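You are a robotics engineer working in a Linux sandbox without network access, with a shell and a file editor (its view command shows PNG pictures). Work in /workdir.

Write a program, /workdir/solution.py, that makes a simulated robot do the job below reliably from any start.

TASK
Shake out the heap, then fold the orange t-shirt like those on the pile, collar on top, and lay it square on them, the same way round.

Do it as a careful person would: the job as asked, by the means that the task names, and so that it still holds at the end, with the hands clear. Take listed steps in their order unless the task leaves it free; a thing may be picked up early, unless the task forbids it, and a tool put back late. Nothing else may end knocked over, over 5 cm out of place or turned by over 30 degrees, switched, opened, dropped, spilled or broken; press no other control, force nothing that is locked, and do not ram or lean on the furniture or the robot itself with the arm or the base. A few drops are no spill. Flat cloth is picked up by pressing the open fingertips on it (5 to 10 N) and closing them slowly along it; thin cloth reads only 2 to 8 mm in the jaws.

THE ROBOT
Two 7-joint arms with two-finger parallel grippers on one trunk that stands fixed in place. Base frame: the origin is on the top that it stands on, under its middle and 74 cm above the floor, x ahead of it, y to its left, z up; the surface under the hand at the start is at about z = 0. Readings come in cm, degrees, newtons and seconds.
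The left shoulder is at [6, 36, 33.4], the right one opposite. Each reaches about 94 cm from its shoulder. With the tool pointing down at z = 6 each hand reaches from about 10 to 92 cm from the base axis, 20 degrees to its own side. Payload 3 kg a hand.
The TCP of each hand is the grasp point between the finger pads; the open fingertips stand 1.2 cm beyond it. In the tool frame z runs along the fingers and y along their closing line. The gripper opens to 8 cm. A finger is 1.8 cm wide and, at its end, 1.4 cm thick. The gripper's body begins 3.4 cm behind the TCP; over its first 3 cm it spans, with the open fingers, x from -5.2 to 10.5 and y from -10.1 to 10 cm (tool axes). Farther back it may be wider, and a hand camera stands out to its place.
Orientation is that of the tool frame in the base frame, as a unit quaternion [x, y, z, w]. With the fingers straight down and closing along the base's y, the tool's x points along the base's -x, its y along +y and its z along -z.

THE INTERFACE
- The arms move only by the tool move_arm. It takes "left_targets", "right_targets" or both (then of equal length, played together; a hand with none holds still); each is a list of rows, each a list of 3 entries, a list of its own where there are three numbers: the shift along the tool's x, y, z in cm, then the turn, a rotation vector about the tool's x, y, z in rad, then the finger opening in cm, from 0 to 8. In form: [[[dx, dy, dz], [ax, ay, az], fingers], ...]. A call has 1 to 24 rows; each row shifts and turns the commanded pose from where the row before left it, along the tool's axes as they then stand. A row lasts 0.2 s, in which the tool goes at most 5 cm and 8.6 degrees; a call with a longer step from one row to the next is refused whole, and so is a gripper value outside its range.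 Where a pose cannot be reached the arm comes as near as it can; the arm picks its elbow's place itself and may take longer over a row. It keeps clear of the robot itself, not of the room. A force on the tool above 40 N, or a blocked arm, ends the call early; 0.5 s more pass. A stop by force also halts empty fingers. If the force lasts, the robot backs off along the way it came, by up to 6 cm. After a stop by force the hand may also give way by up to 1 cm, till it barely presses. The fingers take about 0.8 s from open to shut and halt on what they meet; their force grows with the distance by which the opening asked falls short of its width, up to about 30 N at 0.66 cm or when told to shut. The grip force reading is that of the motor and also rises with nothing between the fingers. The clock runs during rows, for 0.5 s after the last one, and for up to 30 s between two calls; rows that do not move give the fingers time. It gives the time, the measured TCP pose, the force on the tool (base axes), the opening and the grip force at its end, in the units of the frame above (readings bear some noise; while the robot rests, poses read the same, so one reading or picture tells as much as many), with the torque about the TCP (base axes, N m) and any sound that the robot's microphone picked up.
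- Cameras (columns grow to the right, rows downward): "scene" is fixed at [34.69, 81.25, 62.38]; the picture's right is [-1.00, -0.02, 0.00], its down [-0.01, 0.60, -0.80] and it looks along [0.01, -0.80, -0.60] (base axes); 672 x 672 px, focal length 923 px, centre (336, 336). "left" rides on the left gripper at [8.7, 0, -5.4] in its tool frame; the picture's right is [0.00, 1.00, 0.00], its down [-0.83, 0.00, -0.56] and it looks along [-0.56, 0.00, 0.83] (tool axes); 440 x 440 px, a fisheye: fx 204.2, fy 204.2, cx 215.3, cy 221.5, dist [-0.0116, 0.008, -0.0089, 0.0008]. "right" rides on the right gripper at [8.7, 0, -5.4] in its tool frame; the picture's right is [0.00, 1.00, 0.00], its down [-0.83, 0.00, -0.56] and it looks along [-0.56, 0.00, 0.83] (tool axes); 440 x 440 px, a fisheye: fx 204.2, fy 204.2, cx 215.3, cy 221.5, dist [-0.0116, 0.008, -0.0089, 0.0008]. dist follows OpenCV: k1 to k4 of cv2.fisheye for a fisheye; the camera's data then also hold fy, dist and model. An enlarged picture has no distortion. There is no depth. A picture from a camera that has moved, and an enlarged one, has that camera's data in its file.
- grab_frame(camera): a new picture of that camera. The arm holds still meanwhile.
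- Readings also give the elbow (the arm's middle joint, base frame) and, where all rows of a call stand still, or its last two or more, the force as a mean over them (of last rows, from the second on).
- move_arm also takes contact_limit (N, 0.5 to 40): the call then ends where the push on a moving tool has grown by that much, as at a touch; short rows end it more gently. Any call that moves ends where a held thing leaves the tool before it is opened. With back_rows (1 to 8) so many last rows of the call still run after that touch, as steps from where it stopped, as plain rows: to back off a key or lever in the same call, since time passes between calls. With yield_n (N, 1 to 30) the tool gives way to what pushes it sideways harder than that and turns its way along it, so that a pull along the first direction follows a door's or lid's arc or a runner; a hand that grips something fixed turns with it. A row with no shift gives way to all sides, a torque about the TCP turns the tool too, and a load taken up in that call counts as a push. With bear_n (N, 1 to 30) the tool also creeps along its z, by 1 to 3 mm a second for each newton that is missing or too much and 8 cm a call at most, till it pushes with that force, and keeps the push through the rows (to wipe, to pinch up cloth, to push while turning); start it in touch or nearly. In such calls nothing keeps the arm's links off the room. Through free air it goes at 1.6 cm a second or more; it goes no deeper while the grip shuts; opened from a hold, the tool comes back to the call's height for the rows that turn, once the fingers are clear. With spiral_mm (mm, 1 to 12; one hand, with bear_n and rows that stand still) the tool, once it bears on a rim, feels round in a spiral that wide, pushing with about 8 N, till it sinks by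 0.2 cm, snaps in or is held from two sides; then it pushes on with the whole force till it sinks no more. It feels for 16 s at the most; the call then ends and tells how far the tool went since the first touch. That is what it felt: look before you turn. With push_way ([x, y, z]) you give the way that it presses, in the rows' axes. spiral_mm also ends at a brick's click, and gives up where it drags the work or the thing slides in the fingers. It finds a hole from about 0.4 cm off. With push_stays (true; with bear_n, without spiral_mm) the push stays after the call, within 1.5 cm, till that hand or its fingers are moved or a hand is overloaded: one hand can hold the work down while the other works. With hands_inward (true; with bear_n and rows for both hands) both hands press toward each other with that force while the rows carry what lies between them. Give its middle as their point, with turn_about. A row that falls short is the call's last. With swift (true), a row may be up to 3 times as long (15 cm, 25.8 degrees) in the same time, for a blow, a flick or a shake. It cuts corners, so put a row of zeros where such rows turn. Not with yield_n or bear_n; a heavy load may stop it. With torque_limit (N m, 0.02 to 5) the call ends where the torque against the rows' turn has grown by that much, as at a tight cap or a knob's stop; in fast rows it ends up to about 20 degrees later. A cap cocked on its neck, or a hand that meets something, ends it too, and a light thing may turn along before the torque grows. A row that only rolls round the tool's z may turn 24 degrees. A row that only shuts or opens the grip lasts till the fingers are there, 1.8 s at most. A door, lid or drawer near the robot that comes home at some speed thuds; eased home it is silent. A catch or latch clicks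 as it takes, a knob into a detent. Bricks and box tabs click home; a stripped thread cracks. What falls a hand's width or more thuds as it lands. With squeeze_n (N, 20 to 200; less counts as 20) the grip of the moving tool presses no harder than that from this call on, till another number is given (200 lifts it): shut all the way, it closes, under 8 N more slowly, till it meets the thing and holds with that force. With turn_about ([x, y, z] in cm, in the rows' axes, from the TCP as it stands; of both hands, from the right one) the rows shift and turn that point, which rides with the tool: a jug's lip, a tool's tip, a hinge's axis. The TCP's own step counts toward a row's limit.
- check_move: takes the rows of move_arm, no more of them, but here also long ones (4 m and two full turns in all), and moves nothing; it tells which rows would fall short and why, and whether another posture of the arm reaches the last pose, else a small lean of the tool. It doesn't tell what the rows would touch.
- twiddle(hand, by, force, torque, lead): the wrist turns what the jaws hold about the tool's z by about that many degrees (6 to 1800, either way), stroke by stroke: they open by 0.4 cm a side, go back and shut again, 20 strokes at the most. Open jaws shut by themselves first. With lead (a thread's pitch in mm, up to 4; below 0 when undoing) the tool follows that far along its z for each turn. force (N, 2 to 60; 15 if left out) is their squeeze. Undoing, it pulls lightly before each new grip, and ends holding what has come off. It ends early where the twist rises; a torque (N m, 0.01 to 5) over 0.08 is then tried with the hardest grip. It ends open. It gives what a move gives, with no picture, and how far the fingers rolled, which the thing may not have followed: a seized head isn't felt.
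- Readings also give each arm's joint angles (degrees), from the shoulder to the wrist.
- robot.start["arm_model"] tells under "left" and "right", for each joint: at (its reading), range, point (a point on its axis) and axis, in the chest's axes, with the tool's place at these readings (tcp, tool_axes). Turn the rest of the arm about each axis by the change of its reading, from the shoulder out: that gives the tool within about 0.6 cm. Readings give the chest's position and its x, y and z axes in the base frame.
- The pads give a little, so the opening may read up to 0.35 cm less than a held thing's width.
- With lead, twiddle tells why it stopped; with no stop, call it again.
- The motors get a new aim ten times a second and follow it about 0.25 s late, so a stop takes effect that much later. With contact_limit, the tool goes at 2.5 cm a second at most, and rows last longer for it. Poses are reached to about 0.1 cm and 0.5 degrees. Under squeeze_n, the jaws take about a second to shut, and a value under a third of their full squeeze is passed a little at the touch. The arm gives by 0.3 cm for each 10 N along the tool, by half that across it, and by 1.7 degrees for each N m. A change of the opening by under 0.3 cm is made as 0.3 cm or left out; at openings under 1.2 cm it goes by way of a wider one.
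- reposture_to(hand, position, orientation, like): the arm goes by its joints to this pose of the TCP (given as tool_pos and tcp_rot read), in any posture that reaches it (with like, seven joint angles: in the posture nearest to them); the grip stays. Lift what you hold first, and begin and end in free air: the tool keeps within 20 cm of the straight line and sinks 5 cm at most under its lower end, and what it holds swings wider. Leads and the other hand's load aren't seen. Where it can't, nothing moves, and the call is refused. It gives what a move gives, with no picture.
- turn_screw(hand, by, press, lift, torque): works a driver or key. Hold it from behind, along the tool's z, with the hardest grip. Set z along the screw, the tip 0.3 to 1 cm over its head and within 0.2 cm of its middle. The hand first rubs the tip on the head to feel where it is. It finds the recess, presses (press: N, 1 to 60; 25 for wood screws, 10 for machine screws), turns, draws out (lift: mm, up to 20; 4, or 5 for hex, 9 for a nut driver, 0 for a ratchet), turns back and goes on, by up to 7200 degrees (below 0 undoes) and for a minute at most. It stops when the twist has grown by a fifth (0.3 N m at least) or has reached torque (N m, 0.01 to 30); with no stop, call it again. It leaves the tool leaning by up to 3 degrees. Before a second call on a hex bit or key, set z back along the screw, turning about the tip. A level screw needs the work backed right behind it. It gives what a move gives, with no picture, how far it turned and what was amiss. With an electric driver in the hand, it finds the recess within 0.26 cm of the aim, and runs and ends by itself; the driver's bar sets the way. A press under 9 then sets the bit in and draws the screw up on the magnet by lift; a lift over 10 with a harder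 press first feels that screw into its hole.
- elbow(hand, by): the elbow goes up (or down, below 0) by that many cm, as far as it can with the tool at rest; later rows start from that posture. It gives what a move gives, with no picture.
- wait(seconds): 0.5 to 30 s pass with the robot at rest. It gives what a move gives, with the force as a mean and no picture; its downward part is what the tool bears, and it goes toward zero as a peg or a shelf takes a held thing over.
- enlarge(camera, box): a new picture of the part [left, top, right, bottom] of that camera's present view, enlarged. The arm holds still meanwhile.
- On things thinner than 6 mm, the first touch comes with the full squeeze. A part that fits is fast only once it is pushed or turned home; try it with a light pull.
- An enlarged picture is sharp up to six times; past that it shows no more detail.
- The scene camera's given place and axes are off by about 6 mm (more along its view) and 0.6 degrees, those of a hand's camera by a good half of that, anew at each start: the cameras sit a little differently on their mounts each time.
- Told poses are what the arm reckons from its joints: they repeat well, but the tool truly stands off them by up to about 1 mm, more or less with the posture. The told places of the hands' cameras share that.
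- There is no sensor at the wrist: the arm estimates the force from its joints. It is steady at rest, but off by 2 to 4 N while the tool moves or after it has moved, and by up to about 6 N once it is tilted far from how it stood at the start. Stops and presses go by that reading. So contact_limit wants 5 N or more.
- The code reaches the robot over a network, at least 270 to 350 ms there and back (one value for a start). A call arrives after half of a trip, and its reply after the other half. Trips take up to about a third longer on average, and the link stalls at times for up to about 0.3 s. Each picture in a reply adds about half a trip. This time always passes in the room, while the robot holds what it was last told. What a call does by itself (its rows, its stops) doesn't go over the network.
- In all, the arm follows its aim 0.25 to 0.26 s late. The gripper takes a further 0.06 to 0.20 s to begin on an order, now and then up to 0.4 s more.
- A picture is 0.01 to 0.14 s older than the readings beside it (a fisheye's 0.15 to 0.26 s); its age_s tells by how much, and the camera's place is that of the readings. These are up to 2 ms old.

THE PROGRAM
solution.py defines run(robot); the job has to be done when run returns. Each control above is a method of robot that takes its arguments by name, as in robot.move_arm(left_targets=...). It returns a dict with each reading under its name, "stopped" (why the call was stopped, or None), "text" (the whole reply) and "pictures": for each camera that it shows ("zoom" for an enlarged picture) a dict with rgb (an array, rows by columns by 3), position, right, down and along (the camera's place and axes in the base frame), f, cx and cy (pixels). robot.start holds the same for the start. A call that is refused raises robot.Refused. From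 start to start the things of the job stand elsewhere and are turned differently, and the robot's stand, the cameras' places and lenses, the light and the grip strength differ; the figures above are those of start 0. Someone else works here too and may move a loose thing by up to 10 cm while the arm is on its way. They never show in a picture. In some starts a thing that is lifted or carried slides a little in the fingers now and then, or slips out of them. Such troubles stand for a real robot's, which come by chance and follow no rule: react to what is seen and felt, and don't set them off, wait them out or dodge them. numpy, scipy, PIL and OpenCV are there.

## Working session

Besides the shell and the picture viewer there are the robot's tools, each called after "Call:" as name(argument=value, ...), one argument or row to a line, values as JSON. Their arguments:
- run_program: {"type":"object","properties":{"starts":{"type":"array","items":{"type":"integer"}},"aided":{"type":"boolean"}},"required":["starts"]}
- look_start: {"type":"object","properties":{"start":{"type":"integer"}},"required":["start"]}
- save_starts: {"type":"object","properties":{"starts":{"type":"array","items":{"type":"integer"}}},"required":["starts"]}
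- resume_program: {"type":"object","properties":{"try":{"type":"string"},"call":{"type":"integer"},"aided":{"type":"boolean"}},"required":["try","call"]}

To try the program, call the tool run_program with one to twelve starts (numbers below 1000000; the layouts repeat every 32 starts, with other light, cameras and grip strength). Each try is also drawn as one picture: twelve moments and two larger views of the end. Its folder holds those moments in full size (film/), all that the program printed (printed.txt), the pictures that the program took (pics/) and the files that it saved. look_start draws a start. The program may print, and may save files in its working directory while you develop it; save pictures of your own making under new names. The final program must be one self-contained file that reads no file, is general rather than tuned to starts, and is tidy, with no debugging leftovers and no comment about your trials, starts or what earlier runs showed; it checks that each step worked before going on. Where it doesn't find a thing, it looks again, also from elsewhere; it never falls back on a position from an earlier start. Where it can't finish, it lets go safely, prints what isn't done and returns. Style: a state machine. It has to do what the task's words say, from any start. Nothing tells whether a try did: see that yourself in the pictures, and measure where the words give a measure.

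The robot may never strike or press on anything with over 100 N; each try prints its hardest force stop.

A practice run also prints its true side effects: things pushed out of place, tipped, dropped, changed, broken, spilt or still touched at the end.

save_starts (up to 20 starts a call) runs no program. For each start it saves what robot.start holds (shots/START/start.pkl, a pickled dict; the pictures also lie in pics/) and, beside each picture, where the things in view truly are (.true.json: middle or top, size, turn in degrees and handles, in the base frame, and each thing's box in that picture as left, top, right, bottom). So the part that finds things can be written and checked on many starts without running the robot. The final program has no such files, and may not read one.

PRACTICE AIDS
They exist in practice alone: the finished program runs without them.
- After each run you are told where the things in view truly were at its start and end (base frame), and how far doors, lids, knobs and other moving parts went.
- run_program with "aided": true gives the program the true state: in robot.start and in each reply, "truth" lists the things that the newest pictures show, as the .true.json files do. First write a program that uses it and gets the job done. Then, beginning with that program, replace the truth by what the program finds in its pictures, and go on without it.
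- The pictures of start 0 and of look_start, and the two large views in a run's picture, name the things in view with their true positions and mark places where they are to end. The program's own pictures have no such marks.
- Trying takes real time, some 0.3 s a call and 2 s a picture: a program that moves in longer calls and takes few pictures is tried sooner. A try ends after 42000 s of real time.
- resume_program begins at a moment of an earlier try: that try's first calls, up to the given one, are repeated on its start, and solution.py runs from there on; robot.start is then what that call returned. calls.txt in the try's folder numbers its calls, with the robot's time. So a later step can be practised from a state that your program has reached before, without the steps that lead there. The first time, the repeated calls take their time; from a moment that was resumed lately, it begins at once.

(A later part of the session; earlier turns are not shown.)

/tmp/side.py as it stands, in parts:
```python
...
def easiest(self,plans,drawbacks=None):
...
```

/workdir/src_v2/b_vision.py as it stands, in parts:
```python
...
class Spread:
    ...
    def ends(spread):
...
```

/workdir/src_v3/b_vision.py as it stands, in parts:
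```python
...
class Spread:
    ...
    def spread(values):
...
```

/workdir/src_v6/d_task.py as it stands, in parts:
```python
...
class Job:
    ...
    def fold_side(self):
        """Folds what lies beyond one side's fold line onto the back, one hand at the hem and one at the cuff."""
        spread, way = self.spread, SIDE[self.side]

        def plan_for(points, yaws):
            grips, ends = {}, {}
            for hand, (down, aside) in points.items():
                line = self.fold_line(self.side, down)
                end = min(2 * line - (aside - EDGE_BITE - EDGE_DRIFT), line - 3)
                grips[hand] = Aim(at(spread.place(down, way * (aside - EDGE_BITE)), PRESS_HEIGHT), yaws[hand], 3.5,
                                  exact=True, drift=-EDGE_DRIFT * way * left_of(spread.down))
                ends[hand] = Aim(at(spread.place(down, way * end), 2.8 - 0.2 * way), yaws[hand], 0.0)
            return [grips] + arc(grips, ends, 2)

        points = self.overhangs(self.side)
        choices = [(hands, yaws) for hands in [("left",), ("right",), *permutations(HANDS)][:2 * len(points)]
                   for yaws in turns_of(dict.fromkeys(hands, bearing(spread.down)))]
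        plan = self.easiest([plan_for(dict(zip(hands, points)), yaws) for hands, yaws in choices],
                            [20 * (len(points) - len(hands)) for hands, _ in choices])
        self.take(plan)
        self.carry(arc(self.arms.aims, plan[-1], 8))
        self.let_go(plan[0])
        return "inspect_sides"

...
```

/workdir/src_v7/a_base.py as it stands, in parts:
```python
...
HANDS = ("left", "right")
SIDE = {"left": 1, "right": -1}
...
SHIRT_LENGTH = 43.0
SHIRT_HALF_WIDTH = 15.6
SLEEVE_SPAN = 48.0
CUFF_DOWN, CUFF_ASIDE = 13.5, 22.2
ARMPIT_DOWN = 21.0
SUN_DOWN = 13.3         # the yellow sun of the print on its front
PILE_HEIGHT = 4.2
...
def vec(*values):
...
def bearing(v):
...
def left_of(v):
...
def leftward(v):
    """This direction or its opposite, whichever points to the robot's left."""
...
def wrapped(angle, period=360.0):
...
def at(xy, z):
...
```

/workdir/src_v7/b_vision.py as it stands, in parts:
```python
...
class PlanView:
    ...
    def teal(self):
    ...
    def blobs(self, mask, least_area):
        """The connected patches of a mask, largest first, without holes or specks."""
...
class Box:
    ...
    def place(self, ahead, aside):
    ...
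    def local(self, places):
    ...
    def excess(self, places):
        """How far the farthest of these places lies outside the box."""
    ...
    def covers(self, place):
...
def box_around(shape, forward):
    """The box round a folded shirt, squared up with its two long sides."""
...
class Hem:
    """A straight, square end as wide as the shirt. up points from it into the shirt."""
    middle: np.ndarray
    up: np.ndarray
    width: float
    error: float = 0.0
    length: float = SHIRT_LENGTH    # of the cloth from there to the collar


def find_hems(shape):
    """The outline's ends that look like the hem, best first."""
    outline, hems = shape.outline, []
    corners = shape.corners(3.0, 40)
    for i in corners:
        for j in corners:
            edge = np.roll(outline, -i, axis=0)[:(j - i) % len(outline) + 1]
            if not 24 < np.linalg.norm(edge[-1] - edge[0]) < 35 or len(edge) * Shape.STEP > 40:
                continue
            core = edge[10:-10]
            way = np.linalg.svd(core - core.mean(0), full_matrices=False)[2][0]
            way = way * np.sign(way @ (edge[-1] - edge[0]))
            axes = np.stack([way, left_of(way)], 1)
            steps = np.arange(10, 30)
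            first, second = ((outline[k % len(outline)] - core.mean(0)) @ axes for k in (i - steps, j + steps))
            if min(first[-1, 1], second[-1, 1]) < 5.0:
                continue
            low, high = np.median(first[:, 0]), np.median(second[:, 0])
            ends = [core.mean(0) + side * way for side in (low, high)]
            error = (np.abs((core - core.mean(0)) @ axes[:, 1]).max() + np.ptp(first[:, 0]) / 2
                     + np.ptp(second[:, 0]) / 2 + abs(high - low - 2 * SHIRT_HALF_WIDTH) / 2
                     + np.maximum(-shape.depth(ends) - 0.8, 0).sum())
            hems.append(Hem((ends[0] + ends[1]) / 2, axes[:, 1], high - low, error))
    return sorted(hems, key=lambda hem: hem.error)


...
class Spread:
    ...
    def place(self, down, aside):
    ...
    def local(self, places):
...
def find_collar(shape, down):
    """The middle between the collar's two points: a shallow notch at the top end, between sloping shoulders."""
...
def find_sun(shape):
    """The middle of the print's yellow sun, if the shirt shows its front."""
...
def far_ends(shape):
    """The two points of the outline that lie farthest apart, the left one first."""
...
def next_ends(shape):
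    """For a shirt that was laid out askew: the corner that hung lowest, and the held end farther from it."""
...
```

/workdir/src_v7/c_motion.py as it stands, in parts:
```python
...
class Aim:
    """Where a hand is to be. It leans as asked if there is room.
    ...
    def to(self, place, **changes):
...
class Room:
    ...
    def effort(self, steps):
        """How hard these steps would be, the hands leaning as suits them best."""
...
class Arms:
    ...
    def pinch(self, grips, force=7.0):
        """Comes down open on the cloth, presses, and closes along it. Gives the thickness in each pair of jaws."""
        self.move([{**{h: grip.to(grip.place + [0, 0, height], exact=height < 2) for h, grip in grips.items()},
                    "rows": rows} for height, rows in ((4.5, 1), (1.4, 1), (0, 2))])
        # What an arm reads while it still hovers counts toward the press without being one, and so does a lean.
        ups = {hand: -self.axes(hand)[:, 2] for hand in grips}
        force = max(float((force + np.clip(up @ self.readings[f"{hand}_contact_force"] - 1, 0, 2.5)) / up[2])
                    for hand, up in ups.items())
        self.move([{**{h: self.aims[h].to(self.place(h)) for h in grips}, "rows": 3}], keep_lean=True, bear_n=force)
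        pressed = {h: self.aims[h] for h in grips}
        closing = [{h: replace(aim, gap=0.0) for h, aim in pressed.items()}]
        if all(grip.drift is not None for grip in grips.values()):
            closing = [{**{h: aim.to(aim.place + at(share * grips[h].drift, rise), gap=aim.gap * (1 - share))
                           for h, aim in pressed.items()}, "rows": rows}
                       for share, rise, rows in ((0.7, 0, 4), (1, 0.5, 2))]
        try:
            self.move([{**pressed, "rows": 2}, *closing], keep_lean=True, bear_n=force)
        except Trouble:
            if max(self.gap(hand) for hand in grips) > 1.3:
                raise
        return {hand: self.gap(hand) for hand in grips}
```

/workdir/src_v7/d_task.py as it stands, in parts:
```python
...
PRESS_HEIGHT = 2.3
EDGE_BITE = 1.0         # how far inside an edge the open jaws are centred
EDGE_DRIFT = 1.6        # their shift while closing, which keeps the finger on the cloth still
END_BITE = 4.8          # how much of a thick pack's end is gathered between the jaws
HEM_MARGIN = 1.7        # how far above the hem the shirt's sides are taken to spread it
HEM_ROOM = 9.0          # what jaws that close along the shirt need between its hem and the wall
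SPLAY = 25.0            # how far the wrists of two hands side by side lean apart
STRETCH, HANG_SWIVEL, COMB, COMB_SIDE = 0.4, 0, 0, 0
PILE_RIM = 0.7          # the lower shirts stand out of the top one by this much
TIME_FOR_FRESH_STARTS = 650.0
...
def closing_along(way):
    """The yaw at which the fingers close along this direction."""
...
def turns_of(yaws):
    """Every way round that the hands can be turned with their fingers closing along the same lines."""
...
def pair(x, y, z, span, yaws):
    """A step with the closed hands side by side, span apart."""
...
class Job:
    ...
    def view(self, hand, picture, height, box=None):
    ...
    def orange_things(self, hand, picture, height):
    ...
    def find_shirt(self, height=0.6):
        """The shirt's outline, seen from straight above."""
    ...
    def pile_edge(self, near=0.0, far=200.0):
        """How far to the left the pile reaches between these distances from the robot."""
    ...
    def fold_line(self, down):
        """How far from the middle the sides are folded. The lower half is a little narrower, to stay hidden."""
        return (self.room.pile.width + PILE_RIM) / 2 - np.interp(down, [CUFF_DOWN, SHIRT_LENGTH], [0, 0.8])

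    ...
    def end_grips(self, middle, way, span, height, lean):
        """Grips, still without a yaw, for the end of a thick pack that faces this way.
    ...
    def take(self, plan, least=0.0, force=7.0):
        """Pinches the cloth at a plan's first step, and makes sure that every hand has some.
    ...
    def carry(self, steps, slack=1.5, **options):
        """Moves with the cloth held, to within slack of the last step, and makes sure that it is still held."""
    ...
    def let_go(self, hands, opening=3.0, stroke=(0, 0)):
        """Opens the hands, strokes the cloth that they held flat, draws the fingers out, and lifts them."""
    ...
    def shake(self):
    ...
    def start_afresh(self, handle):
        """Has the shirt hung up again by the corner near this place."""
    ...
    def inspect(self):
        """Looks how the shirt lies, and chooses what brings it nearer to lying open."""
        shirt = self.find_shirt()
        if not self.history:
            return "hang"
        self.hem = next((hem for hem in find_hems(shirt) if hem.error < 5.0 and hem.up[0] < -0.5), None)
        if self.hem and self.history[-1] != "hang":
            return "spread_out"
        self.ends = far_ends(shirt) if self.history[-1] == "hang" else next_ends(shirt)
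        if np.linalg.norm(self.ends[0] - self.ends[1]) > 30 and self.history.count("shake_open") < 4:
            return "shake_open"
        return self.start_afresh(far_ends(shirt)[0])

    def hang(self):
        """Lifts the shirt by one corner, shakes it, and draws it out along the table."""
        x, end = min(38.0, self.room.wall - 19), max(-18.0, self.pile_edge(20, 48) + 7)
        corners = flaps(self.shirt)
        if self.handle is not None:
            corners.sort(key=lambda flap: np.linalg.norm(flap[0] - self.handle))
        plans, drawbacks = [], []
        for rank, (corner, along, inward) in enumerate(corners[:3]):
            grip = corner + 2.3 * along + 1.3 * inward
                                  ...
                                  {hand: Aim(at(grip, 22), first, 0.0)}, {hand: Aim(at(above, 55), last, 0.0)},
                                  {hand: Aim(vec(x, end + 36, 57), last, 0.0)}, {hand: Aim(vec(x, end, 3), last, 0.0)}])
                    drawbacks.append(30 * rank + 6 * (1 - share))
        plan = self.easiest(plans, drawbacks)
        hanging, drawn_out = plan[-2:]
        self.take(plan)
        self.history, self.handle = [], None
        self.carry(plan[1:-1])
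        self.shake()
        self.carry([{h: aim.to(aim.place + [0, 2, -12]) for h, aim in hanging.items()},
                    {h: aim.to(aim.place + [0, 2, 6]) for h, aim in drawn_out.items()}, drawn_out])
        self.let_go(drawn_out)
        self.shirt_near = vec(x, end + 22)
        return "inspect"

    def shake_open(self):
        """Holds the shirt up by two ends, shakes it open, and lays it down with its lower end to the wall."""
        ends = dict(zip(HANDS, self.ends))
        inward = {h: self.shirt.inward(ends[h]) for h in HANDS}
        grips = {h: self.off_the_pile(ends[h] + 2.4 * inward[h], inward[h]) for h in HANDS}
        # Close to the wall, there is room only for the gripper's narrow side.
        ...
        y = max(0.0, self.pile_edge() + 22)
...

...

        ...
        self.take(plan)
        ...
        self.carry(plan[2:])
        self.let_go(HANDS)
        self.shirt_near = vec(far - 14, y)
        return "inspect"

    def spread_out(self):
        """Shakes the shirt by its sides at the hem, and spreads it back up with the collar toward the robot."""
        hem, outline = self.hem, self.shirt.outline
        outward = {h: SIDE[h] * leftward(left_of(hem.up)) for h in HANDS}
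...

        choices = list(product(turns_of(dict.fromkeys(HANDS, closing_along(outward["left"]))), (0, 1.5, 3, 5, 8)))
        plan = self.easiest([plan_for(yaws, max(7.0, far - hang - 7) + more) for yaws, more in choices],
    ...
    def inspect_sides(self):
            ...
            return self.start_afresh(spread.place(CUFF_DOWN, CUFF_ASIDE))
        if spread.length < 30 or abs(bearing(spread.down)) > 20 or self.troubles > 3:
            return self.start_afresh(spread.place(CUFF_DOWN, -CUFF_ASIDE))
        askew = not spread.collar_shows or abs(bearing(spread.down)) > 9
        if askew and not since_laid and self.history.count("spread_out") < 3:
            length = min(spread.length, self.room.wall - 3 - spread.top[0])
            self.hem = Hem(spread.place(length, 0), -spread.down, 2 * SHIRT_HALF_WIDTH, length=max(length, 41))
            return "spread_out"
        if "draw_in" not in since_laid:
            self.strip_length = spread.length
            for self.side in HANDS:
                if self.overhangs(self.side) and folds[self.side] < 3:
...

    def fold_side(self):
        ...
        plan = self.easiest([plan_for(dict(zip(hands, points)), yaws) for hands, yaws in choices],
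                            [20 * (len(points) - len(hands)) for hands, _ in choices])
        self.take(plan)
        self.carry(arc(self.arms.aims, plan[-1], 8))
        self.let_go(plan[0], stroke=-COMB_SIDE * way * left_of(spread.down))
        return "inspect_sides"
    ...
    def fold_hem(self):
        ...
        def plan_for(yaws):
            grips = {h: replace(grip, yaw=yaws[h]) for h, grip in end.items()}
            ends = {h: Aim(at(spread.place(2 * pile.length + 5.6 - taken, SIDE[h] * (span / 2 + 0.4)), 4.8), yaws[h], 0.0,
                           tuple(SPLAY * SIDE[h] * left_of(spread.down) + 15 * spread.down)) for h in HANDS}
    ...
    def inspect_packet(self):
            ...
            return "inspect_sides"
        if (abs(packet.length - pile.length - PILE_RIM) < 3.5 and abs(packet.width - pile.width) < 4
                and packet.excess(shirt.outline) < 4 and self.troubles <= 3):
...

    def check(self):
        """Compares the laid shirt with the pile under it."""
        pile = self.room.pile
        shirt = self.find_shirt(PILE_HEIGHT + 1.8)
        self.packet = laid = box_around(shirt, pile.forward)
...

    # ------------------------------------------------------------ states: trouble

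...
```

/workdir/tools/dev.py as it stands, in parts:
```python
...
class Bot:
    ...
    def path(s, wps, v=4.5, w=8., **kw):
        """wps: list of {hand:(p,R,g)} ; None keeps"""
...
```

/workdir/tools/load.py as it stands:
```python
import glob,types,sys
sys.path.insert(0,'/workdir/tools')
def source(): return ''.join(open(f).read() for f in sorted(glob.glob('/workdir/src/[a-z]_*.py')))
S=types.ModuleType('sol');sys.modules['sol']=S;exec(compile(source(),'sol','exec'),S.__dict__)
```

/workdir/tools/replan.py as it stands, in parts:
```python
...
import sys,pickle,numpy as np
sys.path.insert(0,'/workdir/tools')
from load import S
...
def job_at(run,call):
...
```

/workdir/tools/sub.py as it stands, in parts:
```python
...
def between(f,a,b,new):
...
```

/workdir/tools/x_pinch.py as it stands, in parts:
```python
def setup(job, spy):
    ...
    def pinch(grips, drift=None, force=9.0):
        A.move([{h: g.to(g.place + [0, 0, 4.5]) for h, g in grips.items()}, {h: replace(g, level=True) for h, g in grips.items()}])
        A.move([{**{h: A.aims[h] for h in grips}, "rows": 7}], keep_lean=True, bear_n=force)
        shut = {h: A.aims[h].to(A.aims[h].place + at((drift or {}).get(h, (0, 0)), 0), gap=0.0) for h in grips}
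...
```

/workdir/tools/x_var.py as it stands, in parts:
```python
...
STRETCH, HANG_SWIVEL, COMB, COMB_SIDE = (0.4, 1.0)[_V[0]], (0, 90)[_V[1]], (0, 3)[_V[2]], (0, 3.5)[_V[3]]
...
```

```bash
cd /workdir; cat > /tmp/ed.py <<'E'
import sys; sys.path.insert(0,'/workdir/tools'); from sub import *
sub(C,'for h in grips}, "rows": 3}], keep_lean=True, bear_n=force)','for h in grips}, "rows": 7}], keep_lean=True, bear_n=force)')
sub(B,'''    error: float = 0.0
    length: float = SHIRT_LENGTH    # of the cloth from there to the collar
''','''    error: float = 0.0
''')
sub(B,'''def find_hems(shape):
    """The outline's ends that look like the hem, best first."""''','''def find_hem(shape):
    """The end of the outline that faces the wall and looks most like the hem, if any does."""''')
sub(B,'''    return sorted(hems, key=lambda hem: hem.error)''','''    return min((hem for hem in hems if hem.error < 4.3 and hem.up[0] < -0.5), key=lambda hem: hem.error, default=None)''')
sub(D,'STRETCH, HANG_SWIVEL, COMB, COMB_SIDE = 0.4, 0, 0, 0\n','HEM_COMB, HEM_Z, FLICK = 4.5, 4.0, 0\n')
between(D,'        self.hem = next((hem for hem in find_hems','    def hang(self):','''        just_hung = self.history[-1] == "hang"
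        self.hem = find_hem(shirt)
        if self.hem and not just_hung:
            return "spread_out"
        self.ends = far_ends(shirt) if just_hung else next_ends(shirt)
        # It is drawn out to its full length only if it hung by a cuff or by a corner of the hem.
        long_enough = np.linalg.norm(self.ends[0] - self.ends[1]) > (40 if just_hung else 28)
        if long_enough and self.history.count("shake_open") < 4:
            return "shake_open"
        return self.start_afresh(far_ends(shirt)[0])

''')
between(D,'        hem, outline = self.hem, self.shirt.outline','        choices = list(product(turns_of(dict.fromkeys(HANDS, closing_along(outward','''        hem, outline, wall = self.hem, self.shirt.outline, self.room.wall
        outward = {h: SIDE[h] * leftward(left_of(hem.up)) for h in HANDS}
        margin = max(HEM_MARGIN, hem.middle[0] + abs(hem.up[1]) * hem.width / 2 - wall + 4.5)
        grips = {}
        for hand in HANDS:
            beside = hem.middle + margin * hem.up + (hem.width / 2 + 1) * outward[hand]
            grips[hand] = outline[np.argmin(np.linalg.norm(outline - beside, axis=1))] - EDGE_BITE * outward[hand]
        span = np.linalg.norm(grips["left"] - grips["right"]) - 2 * EDGE_DRIFT + 0.7
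        turn = wrapped(90 - bearing(outward["left"]))
        hang = SHIRT_LENGTH - margin - 1.8
        far = min(np.clip(wall - HEM_ROOM - 3.5, 50.5, 60), wall - 2.6 - margin)

        def plan_for(yaws, near):
            y = max(0.0, self.pile_edge() + 20, self.pile_edge(near + 8, near + 32) + 26.5)
            # With room to spare the collar touches down on the move and is drawn a little farther, else at near.
            hover = np.clip((far - near - hang) / 2 + 0.5, -0.2, 2)
            swing = [(max(29 - near, 12), 13), (3, 4), (0, hover), (5, -2.5), (13, -9)]
            lay = [(near + x, hang + z) for x, z in swing] + [(far, 3.0), (far, 2.6)]
            return ([{h: Aim(at(grips[h], PRESS_HEIGHT), yaws[h], 3.5, exact=True, drift=-EDGE_DRIFT * outward[h])
                      for h in HANDS}] + [pair(x, y, z, span, {h: yaws[h] + turn for h in HANDS}) for x, z in lay])

''')
sub(D,'''        self.shake()
        self.carry([plan[2], {**plan[3]''','''        self.shake()
        if FLICK:
            self.carry([{h: aim.to(aim.place + [FLICK, 0, -2]) for h, aim in plan[1].items()}] * 3, speed=14.5, swift=True)
        self.carry([plan[2], {**plan[3]''')
between(D,'        if spread.length < 30 or abs(bearing','        if "draw_in" not in since_laid:','''        if spread.length < 30 or abs(bearing(spread.down)) > 20 or self.troubles > 3:
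            return self.start_afresh(spread.place(CUFF_DOWN, -CUFF_ASIDE))
        crumpled = shirt.area < 0.8 * SHIRT_AREA
        if not since_laid and (crumpled or not spread.collar_shows or abs(bearing(spread.down)) > 9):
            self.hem = find_hem(shirt) or Hem(spread.place(spread.length, 0), -spread.down, 2 * SHIRT_HALF_WIDTH)
            if self.history.count("spread_out") < 3 - crumpled:
                return "spread_out"
            if crumpled:
                return self.start_afresh(spread.place(CUFF_DOWN, -CUFF_ASIDE))
''')
sub(A,'SLEEVE_SPAN = 48.0\n','SHIRT_AREA = 1400.0\nSLEEVE_SPAN = 48.0\n')
sub(D,'return (self.room.pile.width + PILE_RIM) / 2 - np.interp(down, [CUFF_DOWN, SHIRT_LENGTH], [0, 0.8])','return (self.room.pile.width + PILE_RIM) / 2 - np.interp(down, [CUFF_DOWN, SHIRT_LENGTH], [-0.15, 0.7])')
sub(D,'[20 * (len(points) - len(hands)) for hands, _ in choices]','[45 * (len(points) - len(hands)) for hands, _ in choices]')
sub(D,'self.let_go(plan[0], stroke=-COMB_SIDE * way * left_of(spread.down))','self.let_go(plan[0])')
sub(D,'2 * pile.length + 5.6 - taken, SIDE[h] * (span / 2 + 0.4)), 4.8)','2 * pile.length + 3.1 - taken, SIDE[h] * (span / 2 + 0.4)), HEM_Z)')
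sub(D,'''        self.let_go(HANDS)
        self.shirt_near = spread.place(pile.length / 2, 0)''','''        self.let_go(HANDS, stroke=-HEM_COMB * spread.down)
        self.shirt_near = spread.place(pile.length / 2, 0)''')
between(D,'        if (abs(packet.length - pile.length - PILE_RIM) < 3.5','    def check(self):','''        if (abs(packet.length + FOLD_SHIFT - pile.length - PILE_RIM) < 3.5 and abs(packet.width - pile.width) < 4
                and packet.excess(shirt.outline) < 4 and self.troubles <= 3):
            return "stack"
        return self.start_afresh(packet.place(-packet.length / 2, -packet.width / 2))

    def stack(self):
        """Lifts the folded shirt by its fold, and lays it on the pile collar first, which turns its front up.

        Where the hands reach that far, the collar touches down beyond its place, so that the front is drawn smooth.
        """
        packet, pile = self.packet, self.room.pile
        floor = PILE_HEIGHT * pile.covers(packet.centre)
        length = packet.length + (-FOLD_SHIFT if floor else FOLD_SHIFT)
        span, hang = np.clip(packet.width - 4.8, 12, 13.5), length - 2.3
        across = leftward(left_of(packet.forward))
        fold = self.end_grips(packet.centre, -packet.forward, span, floor + 2.8, 5 if floor else 10)
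        turn = wrapped(bearing(pile.forward) - bearing(packet.forward), 180)

        def over_pile(ahead, z, yaws):
            return {h: Aim(at(pile.place(ahead, SIDE[h] * (span / 2 + 0.4)), PILE_HEIGHT + z), yaws[h] + turn, 0.0,
                           tuple(SPLAY * SIDE[h] * left_of(pile.forward))) for h in HANDS}

        def plans_for(yaws):
            grips = {h: replace(grip, yaw=yaws[h]) for h, grip in fold.items()}
            lift = [{h: aim.to(at(aim.place[:2] + aim.drift + back * packet.forward + 0.4 * SIDE[h] * across, z),
                               gap=0.0, lean=tuple(SPLAY * SIDE[h] * across)) for h, aim in grips.items()}
                    for back, z in ((1.5, floor + 10), (6.5, floor + 19), (3.5, PILE_HEIGHT + hang + 3.5))]
            short = next((short for short in np.arange(0, 6, 0.5)
                          if self.room.effort([over_pile(length / 2 + 3 - short, hang + 0.5, yaws)]) < 40), 6)
            far, near = length / 2 + 3 - short, 5.1 - length / 2 - np.clip(short - 2.2, 0, 1.5)
            back = max(2.5 - short, 1.0)
            lay = [(far, hang + 3.2), (far, hang + 0.5), (far - back, hang - 1.7), (far - back - 7, hang - 8.7)]
            return [([grips] + lift + [over_pile(ahead, z, yaws) for ahead, z in
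                                       lay + [(near + 2.8 + early, 5.6 + early), (near + early, 3.2 + early)]],
                     5 * early + 8 * short) for early in (0, 1.3, 2.6, 4)]

        choices = [choice for yaws in turns_of(dict.fromkeys(HANDS, closing_along(packet.forward)))
                   for choice in plans_for(yaws)]
        plan = self.easiest(*zip(*choices))
        self.take(plan, least=0.55, force=9.0)
        self.carry(plan[1:5], slack=3.0, speed=4.0)
        self.carry(plan[5:], slack=4.0, speed=3.0)
        self.shirt_near, self.last_look = pile.centre, "check"
        self.let_go(HANDS, 3.5, -3 * pile.forward)
        return "check"

''')
sub(D,'HEM_MARGIN = 1.7 ','FOLD_SHIFT = 1.6        # how far that grip moves a fold toward its upper half\nHEM_MARGIN = 1.7 ')
between(D,'        shirt = self.find_shirt(PILE_HEIGHT + 1.8)','    # ------------------------------------------------------------ states: trouble','''        shirt = self.find_shirt(PILE_HEIGHT + 1.0)
        self.packet = laid = box_around(shirt, pile.forward)
        sizes = vec(laid.length - pile.length, laid.width - pile.width) - PILE_RIM
        edges = np.abs(pile.local(laid.centre)) + np.abs(sizes) / 2
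        showing = max((laid.excess(part.outline) for part in shirt.view.blobs(shirt.view.teal(), 10)), default=0.0)
        askew = abs(wrapped(bearing(laid.forward) - bearing(pile.forward)))
        # The print lies at its place only if the front is smooth and the collar is neither bent down nor aside.
        sun = find_sun(shirt)
        smooth = sun is not None and np.abs(laid.local(sun) - [laid.length / 2 - SUN_DOWN, 0]).max() < 1.8
        neat = smooth and np.abs(sizes).max() < 2.2 and laid.excess(shirt.outline) < 1.5
        if neat and max(*edges, showing) < 2.4 and askew < 9:
            self.left_to_do = None
            return "done"
        self.left_to_do = "the shirt does not lie neat and square on the pile"
        if neat and self.history.count("stack") < 2 and self.troubles < 3:
            return "stack"
        if self.arms.readings["time_s"] > TIME_FOR_FRESH_STARTS:
            return "done"
        return self.start_afresh(laid.place(-laid.length / 2, laid.width / 2))

''')
E
python3 /tmp/ed.py && grep -n "find_hems\|hem.length\|\.length=" src/*.py tools/*.py | head
cat > tools/t_check.py <<'E'
# t_check.py RUN.. : the final check's measures, with the present source
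import sys,glob,pickle,numpy as np
sys.path.insert(0,'/workdir/tools')
from replan import job_at,S
for run in sys.argv[1:]:
  for d in sorted(glob.glob(f'/workdir/runs/{run}_start*')):
    P=pickle.load(open(d+'/pics.pkl','rb')); calls=sorted(int(f.split('state')[1][:-4]) for f in glob.glob(d+'/state*.pkl'))
    for p in P:
        if p['tag']!='check' or not p['zoom']: continue
        job,st=job_at(d.split('/')[-1],max(c for c in calls if c<p['call'])); pile=job.room.pile
        shirt=job.orange_things(p['cam'],p,S.PILE_HEIGHT+1.0)[0]; laid=S.box_around(shirt,pile.forward)
        sizes=S.vec(laid.length-pile.length,laid.width-pile.width)-S.PILE_RIM; edges=np.abs(pile.local(laid.centre))+np.abs(sizes)/2
        show=max((laid.excess(q.outline) for q in shirt.view.blobs(shirt.view.teal(),10)),default=0); sun=S.find_sun(shirt); c=S.find_collar(shirt,-laid.forward)
        t=[t for t in p['truth'] or [] if t['name'].startswith('orange')]
        print(d[-7:],p['call'],'LW %.1f %.1f'%(laid.length,laid.width),'sizes',sizes,'off',pile.local(laid.centre),'edges',edges,'teal %.1f'%show,'excess %.1f'%laid.excess(shirt.outline),'turn %.1f'%S.wrapped(S.bearing(laid.forward)-S.bearing(pile.forward)),'sun',sun is not None and laid.local(sun)-[laid.length/2-S.SUN_DOWN,0],'collar',c is not None and round(laid.local(c)[1],1),'top',t and t[0]['top_z'])
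E
python3 tools/t_check.py 028; python3 - <<'E'
import glob,pickle
for d in sorted(glob.glob('/workdir/runs/028_start*')):
    for f in sorted(glob.glob(d+'/state*.pkl'),key=lambda f:int(f.split('state')[1][:-4])):
        s=pickle.load(open(f,'rb'))
        if s['state']=='fold_side': print(d[-3:],round(s['shirt'][2]['area']),end='; ');break
E
```

```text
tools/t_inspect.py:10:        hem=next((h for h in S.find_hems(sh) if h.error<5),None)
tart448 98 LW 21.7 16.5 sizes [-0.1 -1.2] off [-2.6  0.4] edges [2.6 1. ] teal 2.0 excess 1.0 turn -0.3 sun [1.3 0.7] collar 0.6 top 9.1
tart448 108 LW 20.6 15.9 sizes [-1.2 -1.9] off [-2.2  0.1] edges [2.8 1.1] teal 2.2 excess 1.1 turn 1.3 sun [1.8 0.4] collar 0.6 top 9.5
tart450 97 LW 25.1 18.1 sizes [ 2.6 -0.3] off [ 0.1 -0.5] edges [1.4 0.6] teal 0.0 excess 0.7 turn -5.9 sun [0.6 0.2] collar 1.6 top 8.0
tart451 99 LW 20.3 16.5 sizes [-1.3 -1.2] off [-3.  -0.1] edges [3.6 0.7] teal 3.0 excess 0.7 turn -1.5 sun [1.5 0.8] collar 0.3 top 8.8
tart452 108 LW 22.8 17.7 sizes [ 0.6 -0.4] off [-0.2 -0.2] edges [0.5 0.4] teal 0.0 excess 0.5 turn -5.1 sun [0.3 1. ] collar 1.1 top 9.0
tart455 96 LW 23.4 17.9 sizes [ 1.5 -0.1] off [-0.2  0.4] edges [0.9 0.5] teal 0.0 excess 0.5 turn -1.3 sun [0.4 0.1] collar -0.2 top 8.1
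tart457 119 LW 24.6 18.6 sizes [2.5 0.5] off [-0.7  0.6] edges [1.9 0.8] teal 0.0 excess 1.4 turn 1.9 sun [-0.4  2.1] collar 4.4 top 9.3
tart458 108 LW 22.7 16.9 sizes [ 0.7 -1.1] off [-0.9 -0.3] edges [1.2 0.8] teal 0.0 excess 0.4 turn -3.4 sun [ 0.3 -0.1] collar -0.1 top 8.2
tart460 94 LW 19.4 15.8 sizes [-2.3 -2. ] off [-2.7 -0.6] edges [3.9 1.6] teal 2.9 excess 1.0 turn -4.6 sun [2.2 0.2] collar 0.6 top 9.4
tart462 96 LW 22.2 17.8 sizes [ 0.3 -0.1] off [-0.5 -0. ] edges [0.7 0.1] teal 0.0 excess 0.7 turn -4.7 sun [1.1 0.5] collar 0.0 top 9.1
tart467 92 LW 23.8 18.3 sizes [1.6 0.1] off [-0.5  0.6] edges [1.3 0.6] teal 0.0 excess 0.5 turn -5.1 sun [0.4 0.7] collar False top 8.1
tart470 96 LW 23.4 17.0 sizes [ 1.1 -1.4] off [-1.4 -0.2] edges [2.  0.9] teal 0.0 excess 0.6 turn 2.0 sun [-0.3  0.6] collar 1.1 top 8.6
448 1419; 450 1352; 451 1425; 452 1387; 455 1419; 457 1420; 458 1374; 460 1398; 462 1410; 467 1369; 470 1410; 477 1400; 
```

```bash
cd /workdir; wc -l src/*.py; cat src/a_base.py
```

```text
   74 src/a_base.py
  306 src/b_vision.py
  347 src/c_motion.py
  641 src/d_task.py
 1368 total
"""Shake out the orange t-shirt, fold it, and lay it on the pile of folded shirts.

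Lengths are in cm, angles in degrees, places in the robot's base frame.
"""
from contextlib import suppress
from dataclasses import dataclass, field, replace
from functools import reduce
from itertools import permutations, product, takewhile

import cv2
import numpy as np
from scipy import ndimage
from scipy.spatial.distance import cdist
from scipy.spatial.transform import Rotation

HANDS = ("left", "right")
SIDE = {"left": 1, "right": -1}
OTHER = {"left": "right", "right": "left"}

# The shirt lying flat: distances from its middle line, and down from the collar's points.
SHIRT_LENGTH = 43.0
SHIRT_HALF_WIDTH = 15.6
SHIRT_AREA = 1400.0
SLEEVE_SPAN = 48.0
CUFF_DOWN, CUFF_ASIDE = 13.5, 22.2
ARMPIT_DOWN = 21.0
SUN_DOWN = 13.3         # the yellow sun of the print on its front

PILE_HEIGHT = 4.2
POT_HEIGHT = 10.0
RAILING_HEIGHT = 33.0


class Trouble(Exception):
    """A step did not work out; the shirt has to be looked at again."""


def vec(*values):
    return np.array(values, float)


def unit(v):
    return np.asarray(v, float) / (np.linalg.norm(v, axis=-1, keepdims=True) + 1e-9)


def square_to(way, v):
    """The part of v that is at right angles to this unit vector."""
    return v - way * np.sum(v * way, -1, keepdims=True)


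def heading(angle):
    return vec(np.cos(np.radians(angle)), np.sin(np.radians(angle)))


def bearing(v):
    return np.degrees(np.arctan2(v[1], v[0]))


def left_of(v):
    return vec(-v[1], v[0])


def leftward(v):
    """This direction or its opposite, whichever points to the robot's left."""
    return v if v[1] >= 0 else -v


def wrapped(angle, period=360.0):
    return (angle + period / 2) % period - period / 2


def at(xy, z):
    return vec(xy[0], xy[1], z)
```

```bash
cd /workdir; cat src/b_vision.py
```

```text
# ---------------------------------------------------------------- seeing

def project(camera, points):
    """Pixel columns and rows of base-frame points; far outside where they can't be seen."""
    rays = np.asarray(points, float) - camera["position"]
    x, y, z = (rays @ np.asarray(camera[axis]) for axis in ("right", "down", "along"))
    if camera.get("model") == "fisheye":
        radius = np.hypot(x, y) + 1e-9
        angle = np.arctan2(radius, z)
        bent = angle * np.polyval([*camera["dist"][::-1], 1.0], angle ** 2) / radius
        u, v, unseen = camera["f"] * bent * x, camera["fy"] * bent * y, angle > 1.05
    else:
        depth = np.maximum(z, 1e-6)
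        u, v, unseen = camera["f"] * x / depth, camera["f"] * y / depth, z <= 0
    return np.where(unseen, -1e3, u + camera["cx"]), np.where(unseen, -1e3, v + camera["cy"])


class PlanView:
    """A picture redrawn as seen from straight above, true for things at one height.

    Rows run along x, columns along y. Colours are judged against the bare table's.
    """
    SCALE = 6.0

    def __init__(self, picture, height, box, table_colour=None):
        x0, x1, y0, y1 = box
        self.origin = vec(x0, y0)
        self.xs = np.arange(x0, x1, 1 / self.SCALE)
        self.ys = np.arange(y0, y1, 1 / self.SCALE)
        x, y = np.meshgrid(self.xs, self.ys, indexing="ij")
        u, v = project(picture, np.stack([x, y, np.full_like(x, height)], -1))
        rows, columns = picture["rgb"].shape[:2]
        self.seen = (u >= 0) & (v >= 0) & (u <= columns - 1) & (v <= rows - 1)
        self.rgb = cv2.remap(np.ascontiguousarray(picture["rgb"]), u.astype("f4"), v.astype("f4"),
                             cv2.INTER_LINEAR, borderMode=cv2.BORDER_REPLICATE)
        smooth = cv2.GaussianBlur(self.rgb.astype("f4"), (0, 0), 1.0) + 2
        self.table_colour = np.median(smooth[self.seen], 0) if table_colour is None else table_colour
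        self.red, self.green, self.blue = np.moveaxis(np.log(smooth / self.table_colour), -1, 0)

    def orange(self):
        return self.seen & (self.red - self.green > 0.42)

    def yellow(self):
        return self.seen & (self.green - self.blue > 0.55) & (self.red - self.green < 0.42)

    def teal(self):
        return self.seen & (self.green - (self.red + self.blue) / 2 > 0.085) & (self.red < self.green - 0.06)

    def places(self, mask):
        return self.origin + np.argwhere(mask) / self.SCALE

    def pixels(self, places):
        return (np.asarray(places) - self.origin) * self.SCALE

    def blobs(self, mask, least_area):
        """The connected patches of a mask, largest first, without holes or specks."""
        disc = cv2.getStructuringElement(cv2.MORPH_ELLIPSE, (3, 3))
        mask = cv2.morphologyEx(mask.astype("u1"), cv2.MORPH_OPEN, disc)
        mask = cv2.morphologyEx(mask, cv2.MORPH_CLOSE, disc, iterations=2)
        contours, _ = cv2.findContours(mask, cv2.RETR_EXTERNAL, cv2.CHAIN_APPROX_NONE)
        shapes = [Shape(self, contour) for contour in contours
                  if cv2.contourArea(contour) > least_area * self.SCALE ** 2]
        return sorted(shapes, key=lambda shape: -shape.area)


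class Shape:
    """A patch in a plan view, with its outline running anticlockwise in even steps."""
    STEP = 0.25

    def __init__(self, view, contour):
        self.view = view
        self.mask = cv2.drawContours(np.zeros(view.seen.shape, "u1"), [contour], 0, 1, -1) > 0
        self.points = view.places(self.mask)
        self.area = len(self.points) / view.SCALE ** 2
        self.centre = self.points.mean(0)
        line = view.origin + contour[:, 0, ::-1] / view.SCALE
        if cv2.contourArea(line.astype("f4"), oriented=True) < 0:
            line = line[::-1]
        line = ndimage.gaussian_filter1d(line, 1.5, axis=0, mode="wrap")
        line = np.vstack([line, line[:1]])
        run = np.r_[0, np.cumsum(np.linalg.norm(np.diff(line, axis=0), axis=1))]
        even = np.arange(0, run[-1], self.STEP)
        self.outline = np.stack([np.interp(even, run, line[:, k]) for k in (0, 1)], 1)
        inside, outside = ndimage.distance_transform_edt(self.mask), ndimage.distance_transform_edt(~self.mask)
        self.depths = (inside - outside - np.where(self.mask, 0.5, -0.5)) / view.SCALE

    def depth(self, places):
        """How far inside the outline the places lie (below 0: outside)."""
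        pixels = self.view.pixels(places)
        return ndimage.map_coordinates(self.depths, np.atleast_2d(pixels).T, order=1, mode="nearest")

    def along(self, distance):
        """For each outline point, the point that far on along the outline."""
        return np.roll(self.outline, -round(distance / self.STEP), axis=0)

    def turning(self, reach):
        """How sharply the outline bends at each point, judged over that reach; convex is above 0."""
        before, after = self.outline - self.along(-reach), self.along(reach) - self.outline
        cross = before[:, 0] * after[:, 1] - before[:, 1] * after[:, 0]
        return np.degrees(np.arctan2(cross, (before * after).sum(1)))

    def corners(self, reach=3.0, least_turn=45.0):
        """Indices of the outline's convex corners."""
        turning = self.turning(reach)
        peak = ndimage.maximum_filter1d(turning, 2 * round(reach / self.STEP) + 1, mode="wrap")
        return np.flatnonzero((turning >= peak) & (turning > least_turn))

    def inward(self, corner, reach=6.0):
        """The way from a corner into the cloth behind it."""
        return unit(self.points[np.linalg.norm(self.points - corner, axis=1) < reach].mean(0) - corner)

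    def farthest(self, way):
        return self.outline[np.argmax(self.outline @ way)]


@dataclass
class Box:
    """A folded shirt's footprint; forward points to its collar."""
    centre: np.ndarray
    forward: np.ndarray
    length: float
    width: float

    def place(self, ahead, aside):
        return self.centre + ahead * self.forward + aside * left_of(self.forward)

    def local(self, places):
        return (np.asarray(places)[..., :2] - self.centre) @ np.stack([self.forward, left_of(self.forward)], 1)

    def excess(self, places):
        """How far the farthest of these places lies outside the box."""
        return float(np.max(np.abs(self.local(places)) - vec(self.length, self.width) / 2))

    def covers(self, place):
        return self.excess(place) < 0

    def corners(self):
        return np.array([self.place(a * self.length / 2, b * self.width / 2) for a in (1, -1) for b in (1, -1)])


def box_around(shape, forward):
    """The box round a folded shirt, squared up with its two long sides."""
    forward = unit(forward)
    for _ in range(3):
        axes = np.stack([forward, left_of(forward)], 1)
        ahead, aside = ((shape.outline - shape.centre) @ axes).T
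        middle = np.abs(ahead - (ahead.max() + ahead.min()) / 2) < 0.33 * np.ptp(ahead)
        sides = [np.polyfit(ahead[middle & half], aside[middle & half], 1) for half in (aside > 0, aside < 0)]
        (slope_left, left), (slope_right, right) = sides
        forward = unit(forward + (slope_left + slope_right) / 2 * left_of(forward))
    core = np.abs(aside - (left + right) / 2) < 0.4 * (left - right)
    front, back = ahead.max(), np.median(ahead[core & (ahead < 0)])
    centre = shape.centre + axes @ [(front + back) / 2, (left + right) / 2]
    return Box(centre, axes[:, 0], front - back, left - right)


def find_pile(view):
    """The top shirt of the pile. Its collar is at the end where the shoulders cut the corners off."""
    shapes = view.blobs(view.teal(), 250)
    if not shapes:
        return None
    shape = shapes[0]
    _, (a, b), angle = cv2.minAreaRect(shape.outline.astype("f4"))
    axis = heading(angle if a > b else angle + 90)
    ahead = shape.points @ axis
    if np.sum(ahead > ahead.max() - 1.5) > np.sum(ahead < ahead.min() + 1.5):
        axis = -axis
    box = box_around(shape, axis)
    return box if shape.area > 0.85 * box.length * box.width else None


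def table_end(view, axis, way):
    """Where the blue top gives way to wall or floor, going along a base axis (way: 1 or -1)."""
    things = ndimage.binary_dilation(view.orange() | view.teal() | (view.green < -0.9), iterations=4)
    pallor = np.ma.array(2 * (view.red - view.blue) + view.green, mask=things | ~view.seen)
    profile = np.ma.median(pallor, axis=1 - axis).filled(np.nan)[::way]
    places = (view.xs, view.ys)[axis][::way]
    step = np.nan_to_num(profile[10:] - profile[:-10])
    if step.max() < 0.35:
        return None
    first = np.argmax(step > 0.35)
    near = profile[first:first + 22]
    return float(places[first + np.argmax(near > (near[0] + np.nanmedian(near[-6:])) / 2)])


@dataclass
class Hem:
    """A straight, square end as wide as the shirt. up points from it into the shirt."""
    middle: np.ndarray
    up: np.ndarray
    width: float
    error: float = 0.0


def find_hem(shape):
    """The end of the outline that faces the wall and looks most like the hem, if any does."""
    outline, hems = shape.outline, []
    corners = shape.corners(3.0, 40)
    for i in corners:
        for j in corners:
            edge = np.roll(outline, -i, axis=0)[:(j - i) % len(outline) + 1]
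            if not 24 < np.linalg.norm(edge[-1] - edge[0]) < 35 or len(edge) * Shape.STEP > 40:
                continue
            core = edge[10:-10]
            way = np.linalg.svd(core - core.mean(0), full_matrices=False)[2][0]
            way = way * np.sign(way @ (edge[-1] - edge[0]))
            axes = np.stack([way, left_of(way)], 1)
            steps = np.arange(10, 30)
            first, second = ((outline[k % len(outline)] - core.mean(0)) @ axes for k in (i - steps, j + steps))
            if min(first[-1, 1], second[-1, 1]) < 5.0:
                continue
            low, high = np.median(first[:, 0]), np.median(second[:, 0])
            ends = [core.mean(0) + side * way for side in (low, high)]
            error = (np.abs((core - core.mean(0)) @ axes[:, 1]).max() + np.ptp(first[:, 0]) / 2
                     + np.ptp(second[:, 0]) / 2 + abs(high - low - 2 * SHIRT_HALF_WIDTH) / 2
                     + np.maximum(-shape.depth(ends) - 0.8, 0).sum())
            hems.append(Hem((ends[0] + ends[1]) / 2, axes[:, 1], high - low, error))
    return min((hem for hem in hems if hem.error < 4.3 and hem.up[0] < -0.5), key=lambda hem: hem.error, default=None)


@dataclass
class Spread:
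    """The shirt lying straight: the middle between its collar's points, and the way to its hem."""
    top: np.ndarray
    down: np.ndarray
    length: float = SHIRT_LENGTH
    collar_shows: bool = False

    def place(self, down, aside):
        return self.top + np.multiply.outer(down, self.down) + np.multiply.outer(aside, left_of(self.down))

    def local(self, places):
        return ((np.asarray(places) - self.top) @ np.stack([self.down, left_of(self.down)], 1)).T


def find_collar(shape, down):
    """The middle between the collar's two points: a shallow notch at the top end, between sloping shoulders."""
    hull = cv2.convexHull(shape.outline.astype("f4"))[:, 0].astype(float)
    notches = []
    for a, b in zip(hull, np.roll(hull, -1, axis=0)):
        middle, inward = (a + b) / 2, left_of(unit(b - a))
        notch = -shape.depth(middle)[0]
        shoulders = -shape.depth([middle + 8 * way * unit(b - a) for way in (1, -1)])
        if 6.5 < np.linalg.norm(b - a) < 11.5 and inward @ down > 0.9 and 0.25 < notch < 1.8 and shoulders.min() > 0.7:
            notches.append((notch, middle))
    return max(notches, key=lambda found: found[0])[1] if notches else None


def fit_spread(shape, guess, offset=0.0):
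    """Finds the collar, and aims the middle line from there between the sides at the far end.

    offset tells how far the middle between the sides lies to the left of the shirt's own middle.
    """
    collar = find_collar(shape, guess.down)
    down, aside = guess.local(shape.points)
    top = collar
    if collar is None:
        top = guess.place(down.min(), 0 if guess.collar_shows else aside[down < down.min() + 3].mean())
    lower = np.abs(down - down.max() + 6.5) < 3
    end = guess.place(down[lower].mean(), aside[lower].mean() - offset)
    spread = Spread(top, unit(end - top), collar_shows=guess.collar_shows or collar is not None)
    down, aside = spread.local(shape.outline)
    return replace(spread, length=float(np.median(down[down > down.max() - 3])))


def find_sun(shape):
    """The middle of the print's yellow sun, if the shirt shows its front."""
    points = shape.view.places(shape.view.yellow() & ndimage.binary_erosion(shape.mask, iterations=4))
    return np.median(points, 0) if len(points) > 1.5 * PlanView.SCALE ** 2 else None


def far_ends(shape):
    """The two points of the outline that lie farthest apart, the left one first."""
    hull = cv2.convexHull(shape.outline.astype("f4"))[:, 0].astype(float)
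    apart = np.linalg.norm(hull[:, None] - hull[None], axis=2)
    ends = hull[list(np.unravel_index(apart.argmax(), apart.shape))]
    return ends[np.argsort(-ends[:, 1])]


def next_ends(shape):
    """For a shirt that was laid out askew: the corner that hung lowest, and the held end farther from it."""
    turning = shape.turning(3.0)
    lowest = shape.outline[np.argmax(0.08 * turning + shape.outline[:, 0])]
    held = max((shape.farthest(vec(-0.8, side)) for side in (1, -1)), key=lambda end: np.linalg.norm(end - lowest))
    return np.array(sorted([lowest, held], key=lambda end: -end[1]))


def flaps(shape):
    """Sharp corners that stand out of the outline, as cuffs do, best first.

    Each comes with the way along its straighter edge and the way from that edge into the cloth.
    """
    sharpness = np.minimum(shape.turning(2.0), shape.turning(4.0))
    found = []
    for index in shape.corners(2.0, 35):
        corner = shape.outline[index]
        edges = []
        for way in (1, -1):
            run = shape.outline[(index + way * np.arange(2, 28)) % len(shape.outline)]
            along = unit(run[-1] - run[0])
            edges.append((np.abs((run - run[0]) @ left_of(along)).max(), along, way * left_of(along)))
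        _, along, inward = min(edges, key=lambda edge: edge[0])
        found.append((sharpness[index] + 3 * np.linalg.norm(corner - shape.centre), corner, along, inward))
    return [flap[1:] for flap in sorted(found, key=lambda flap: -flap[0])]
```

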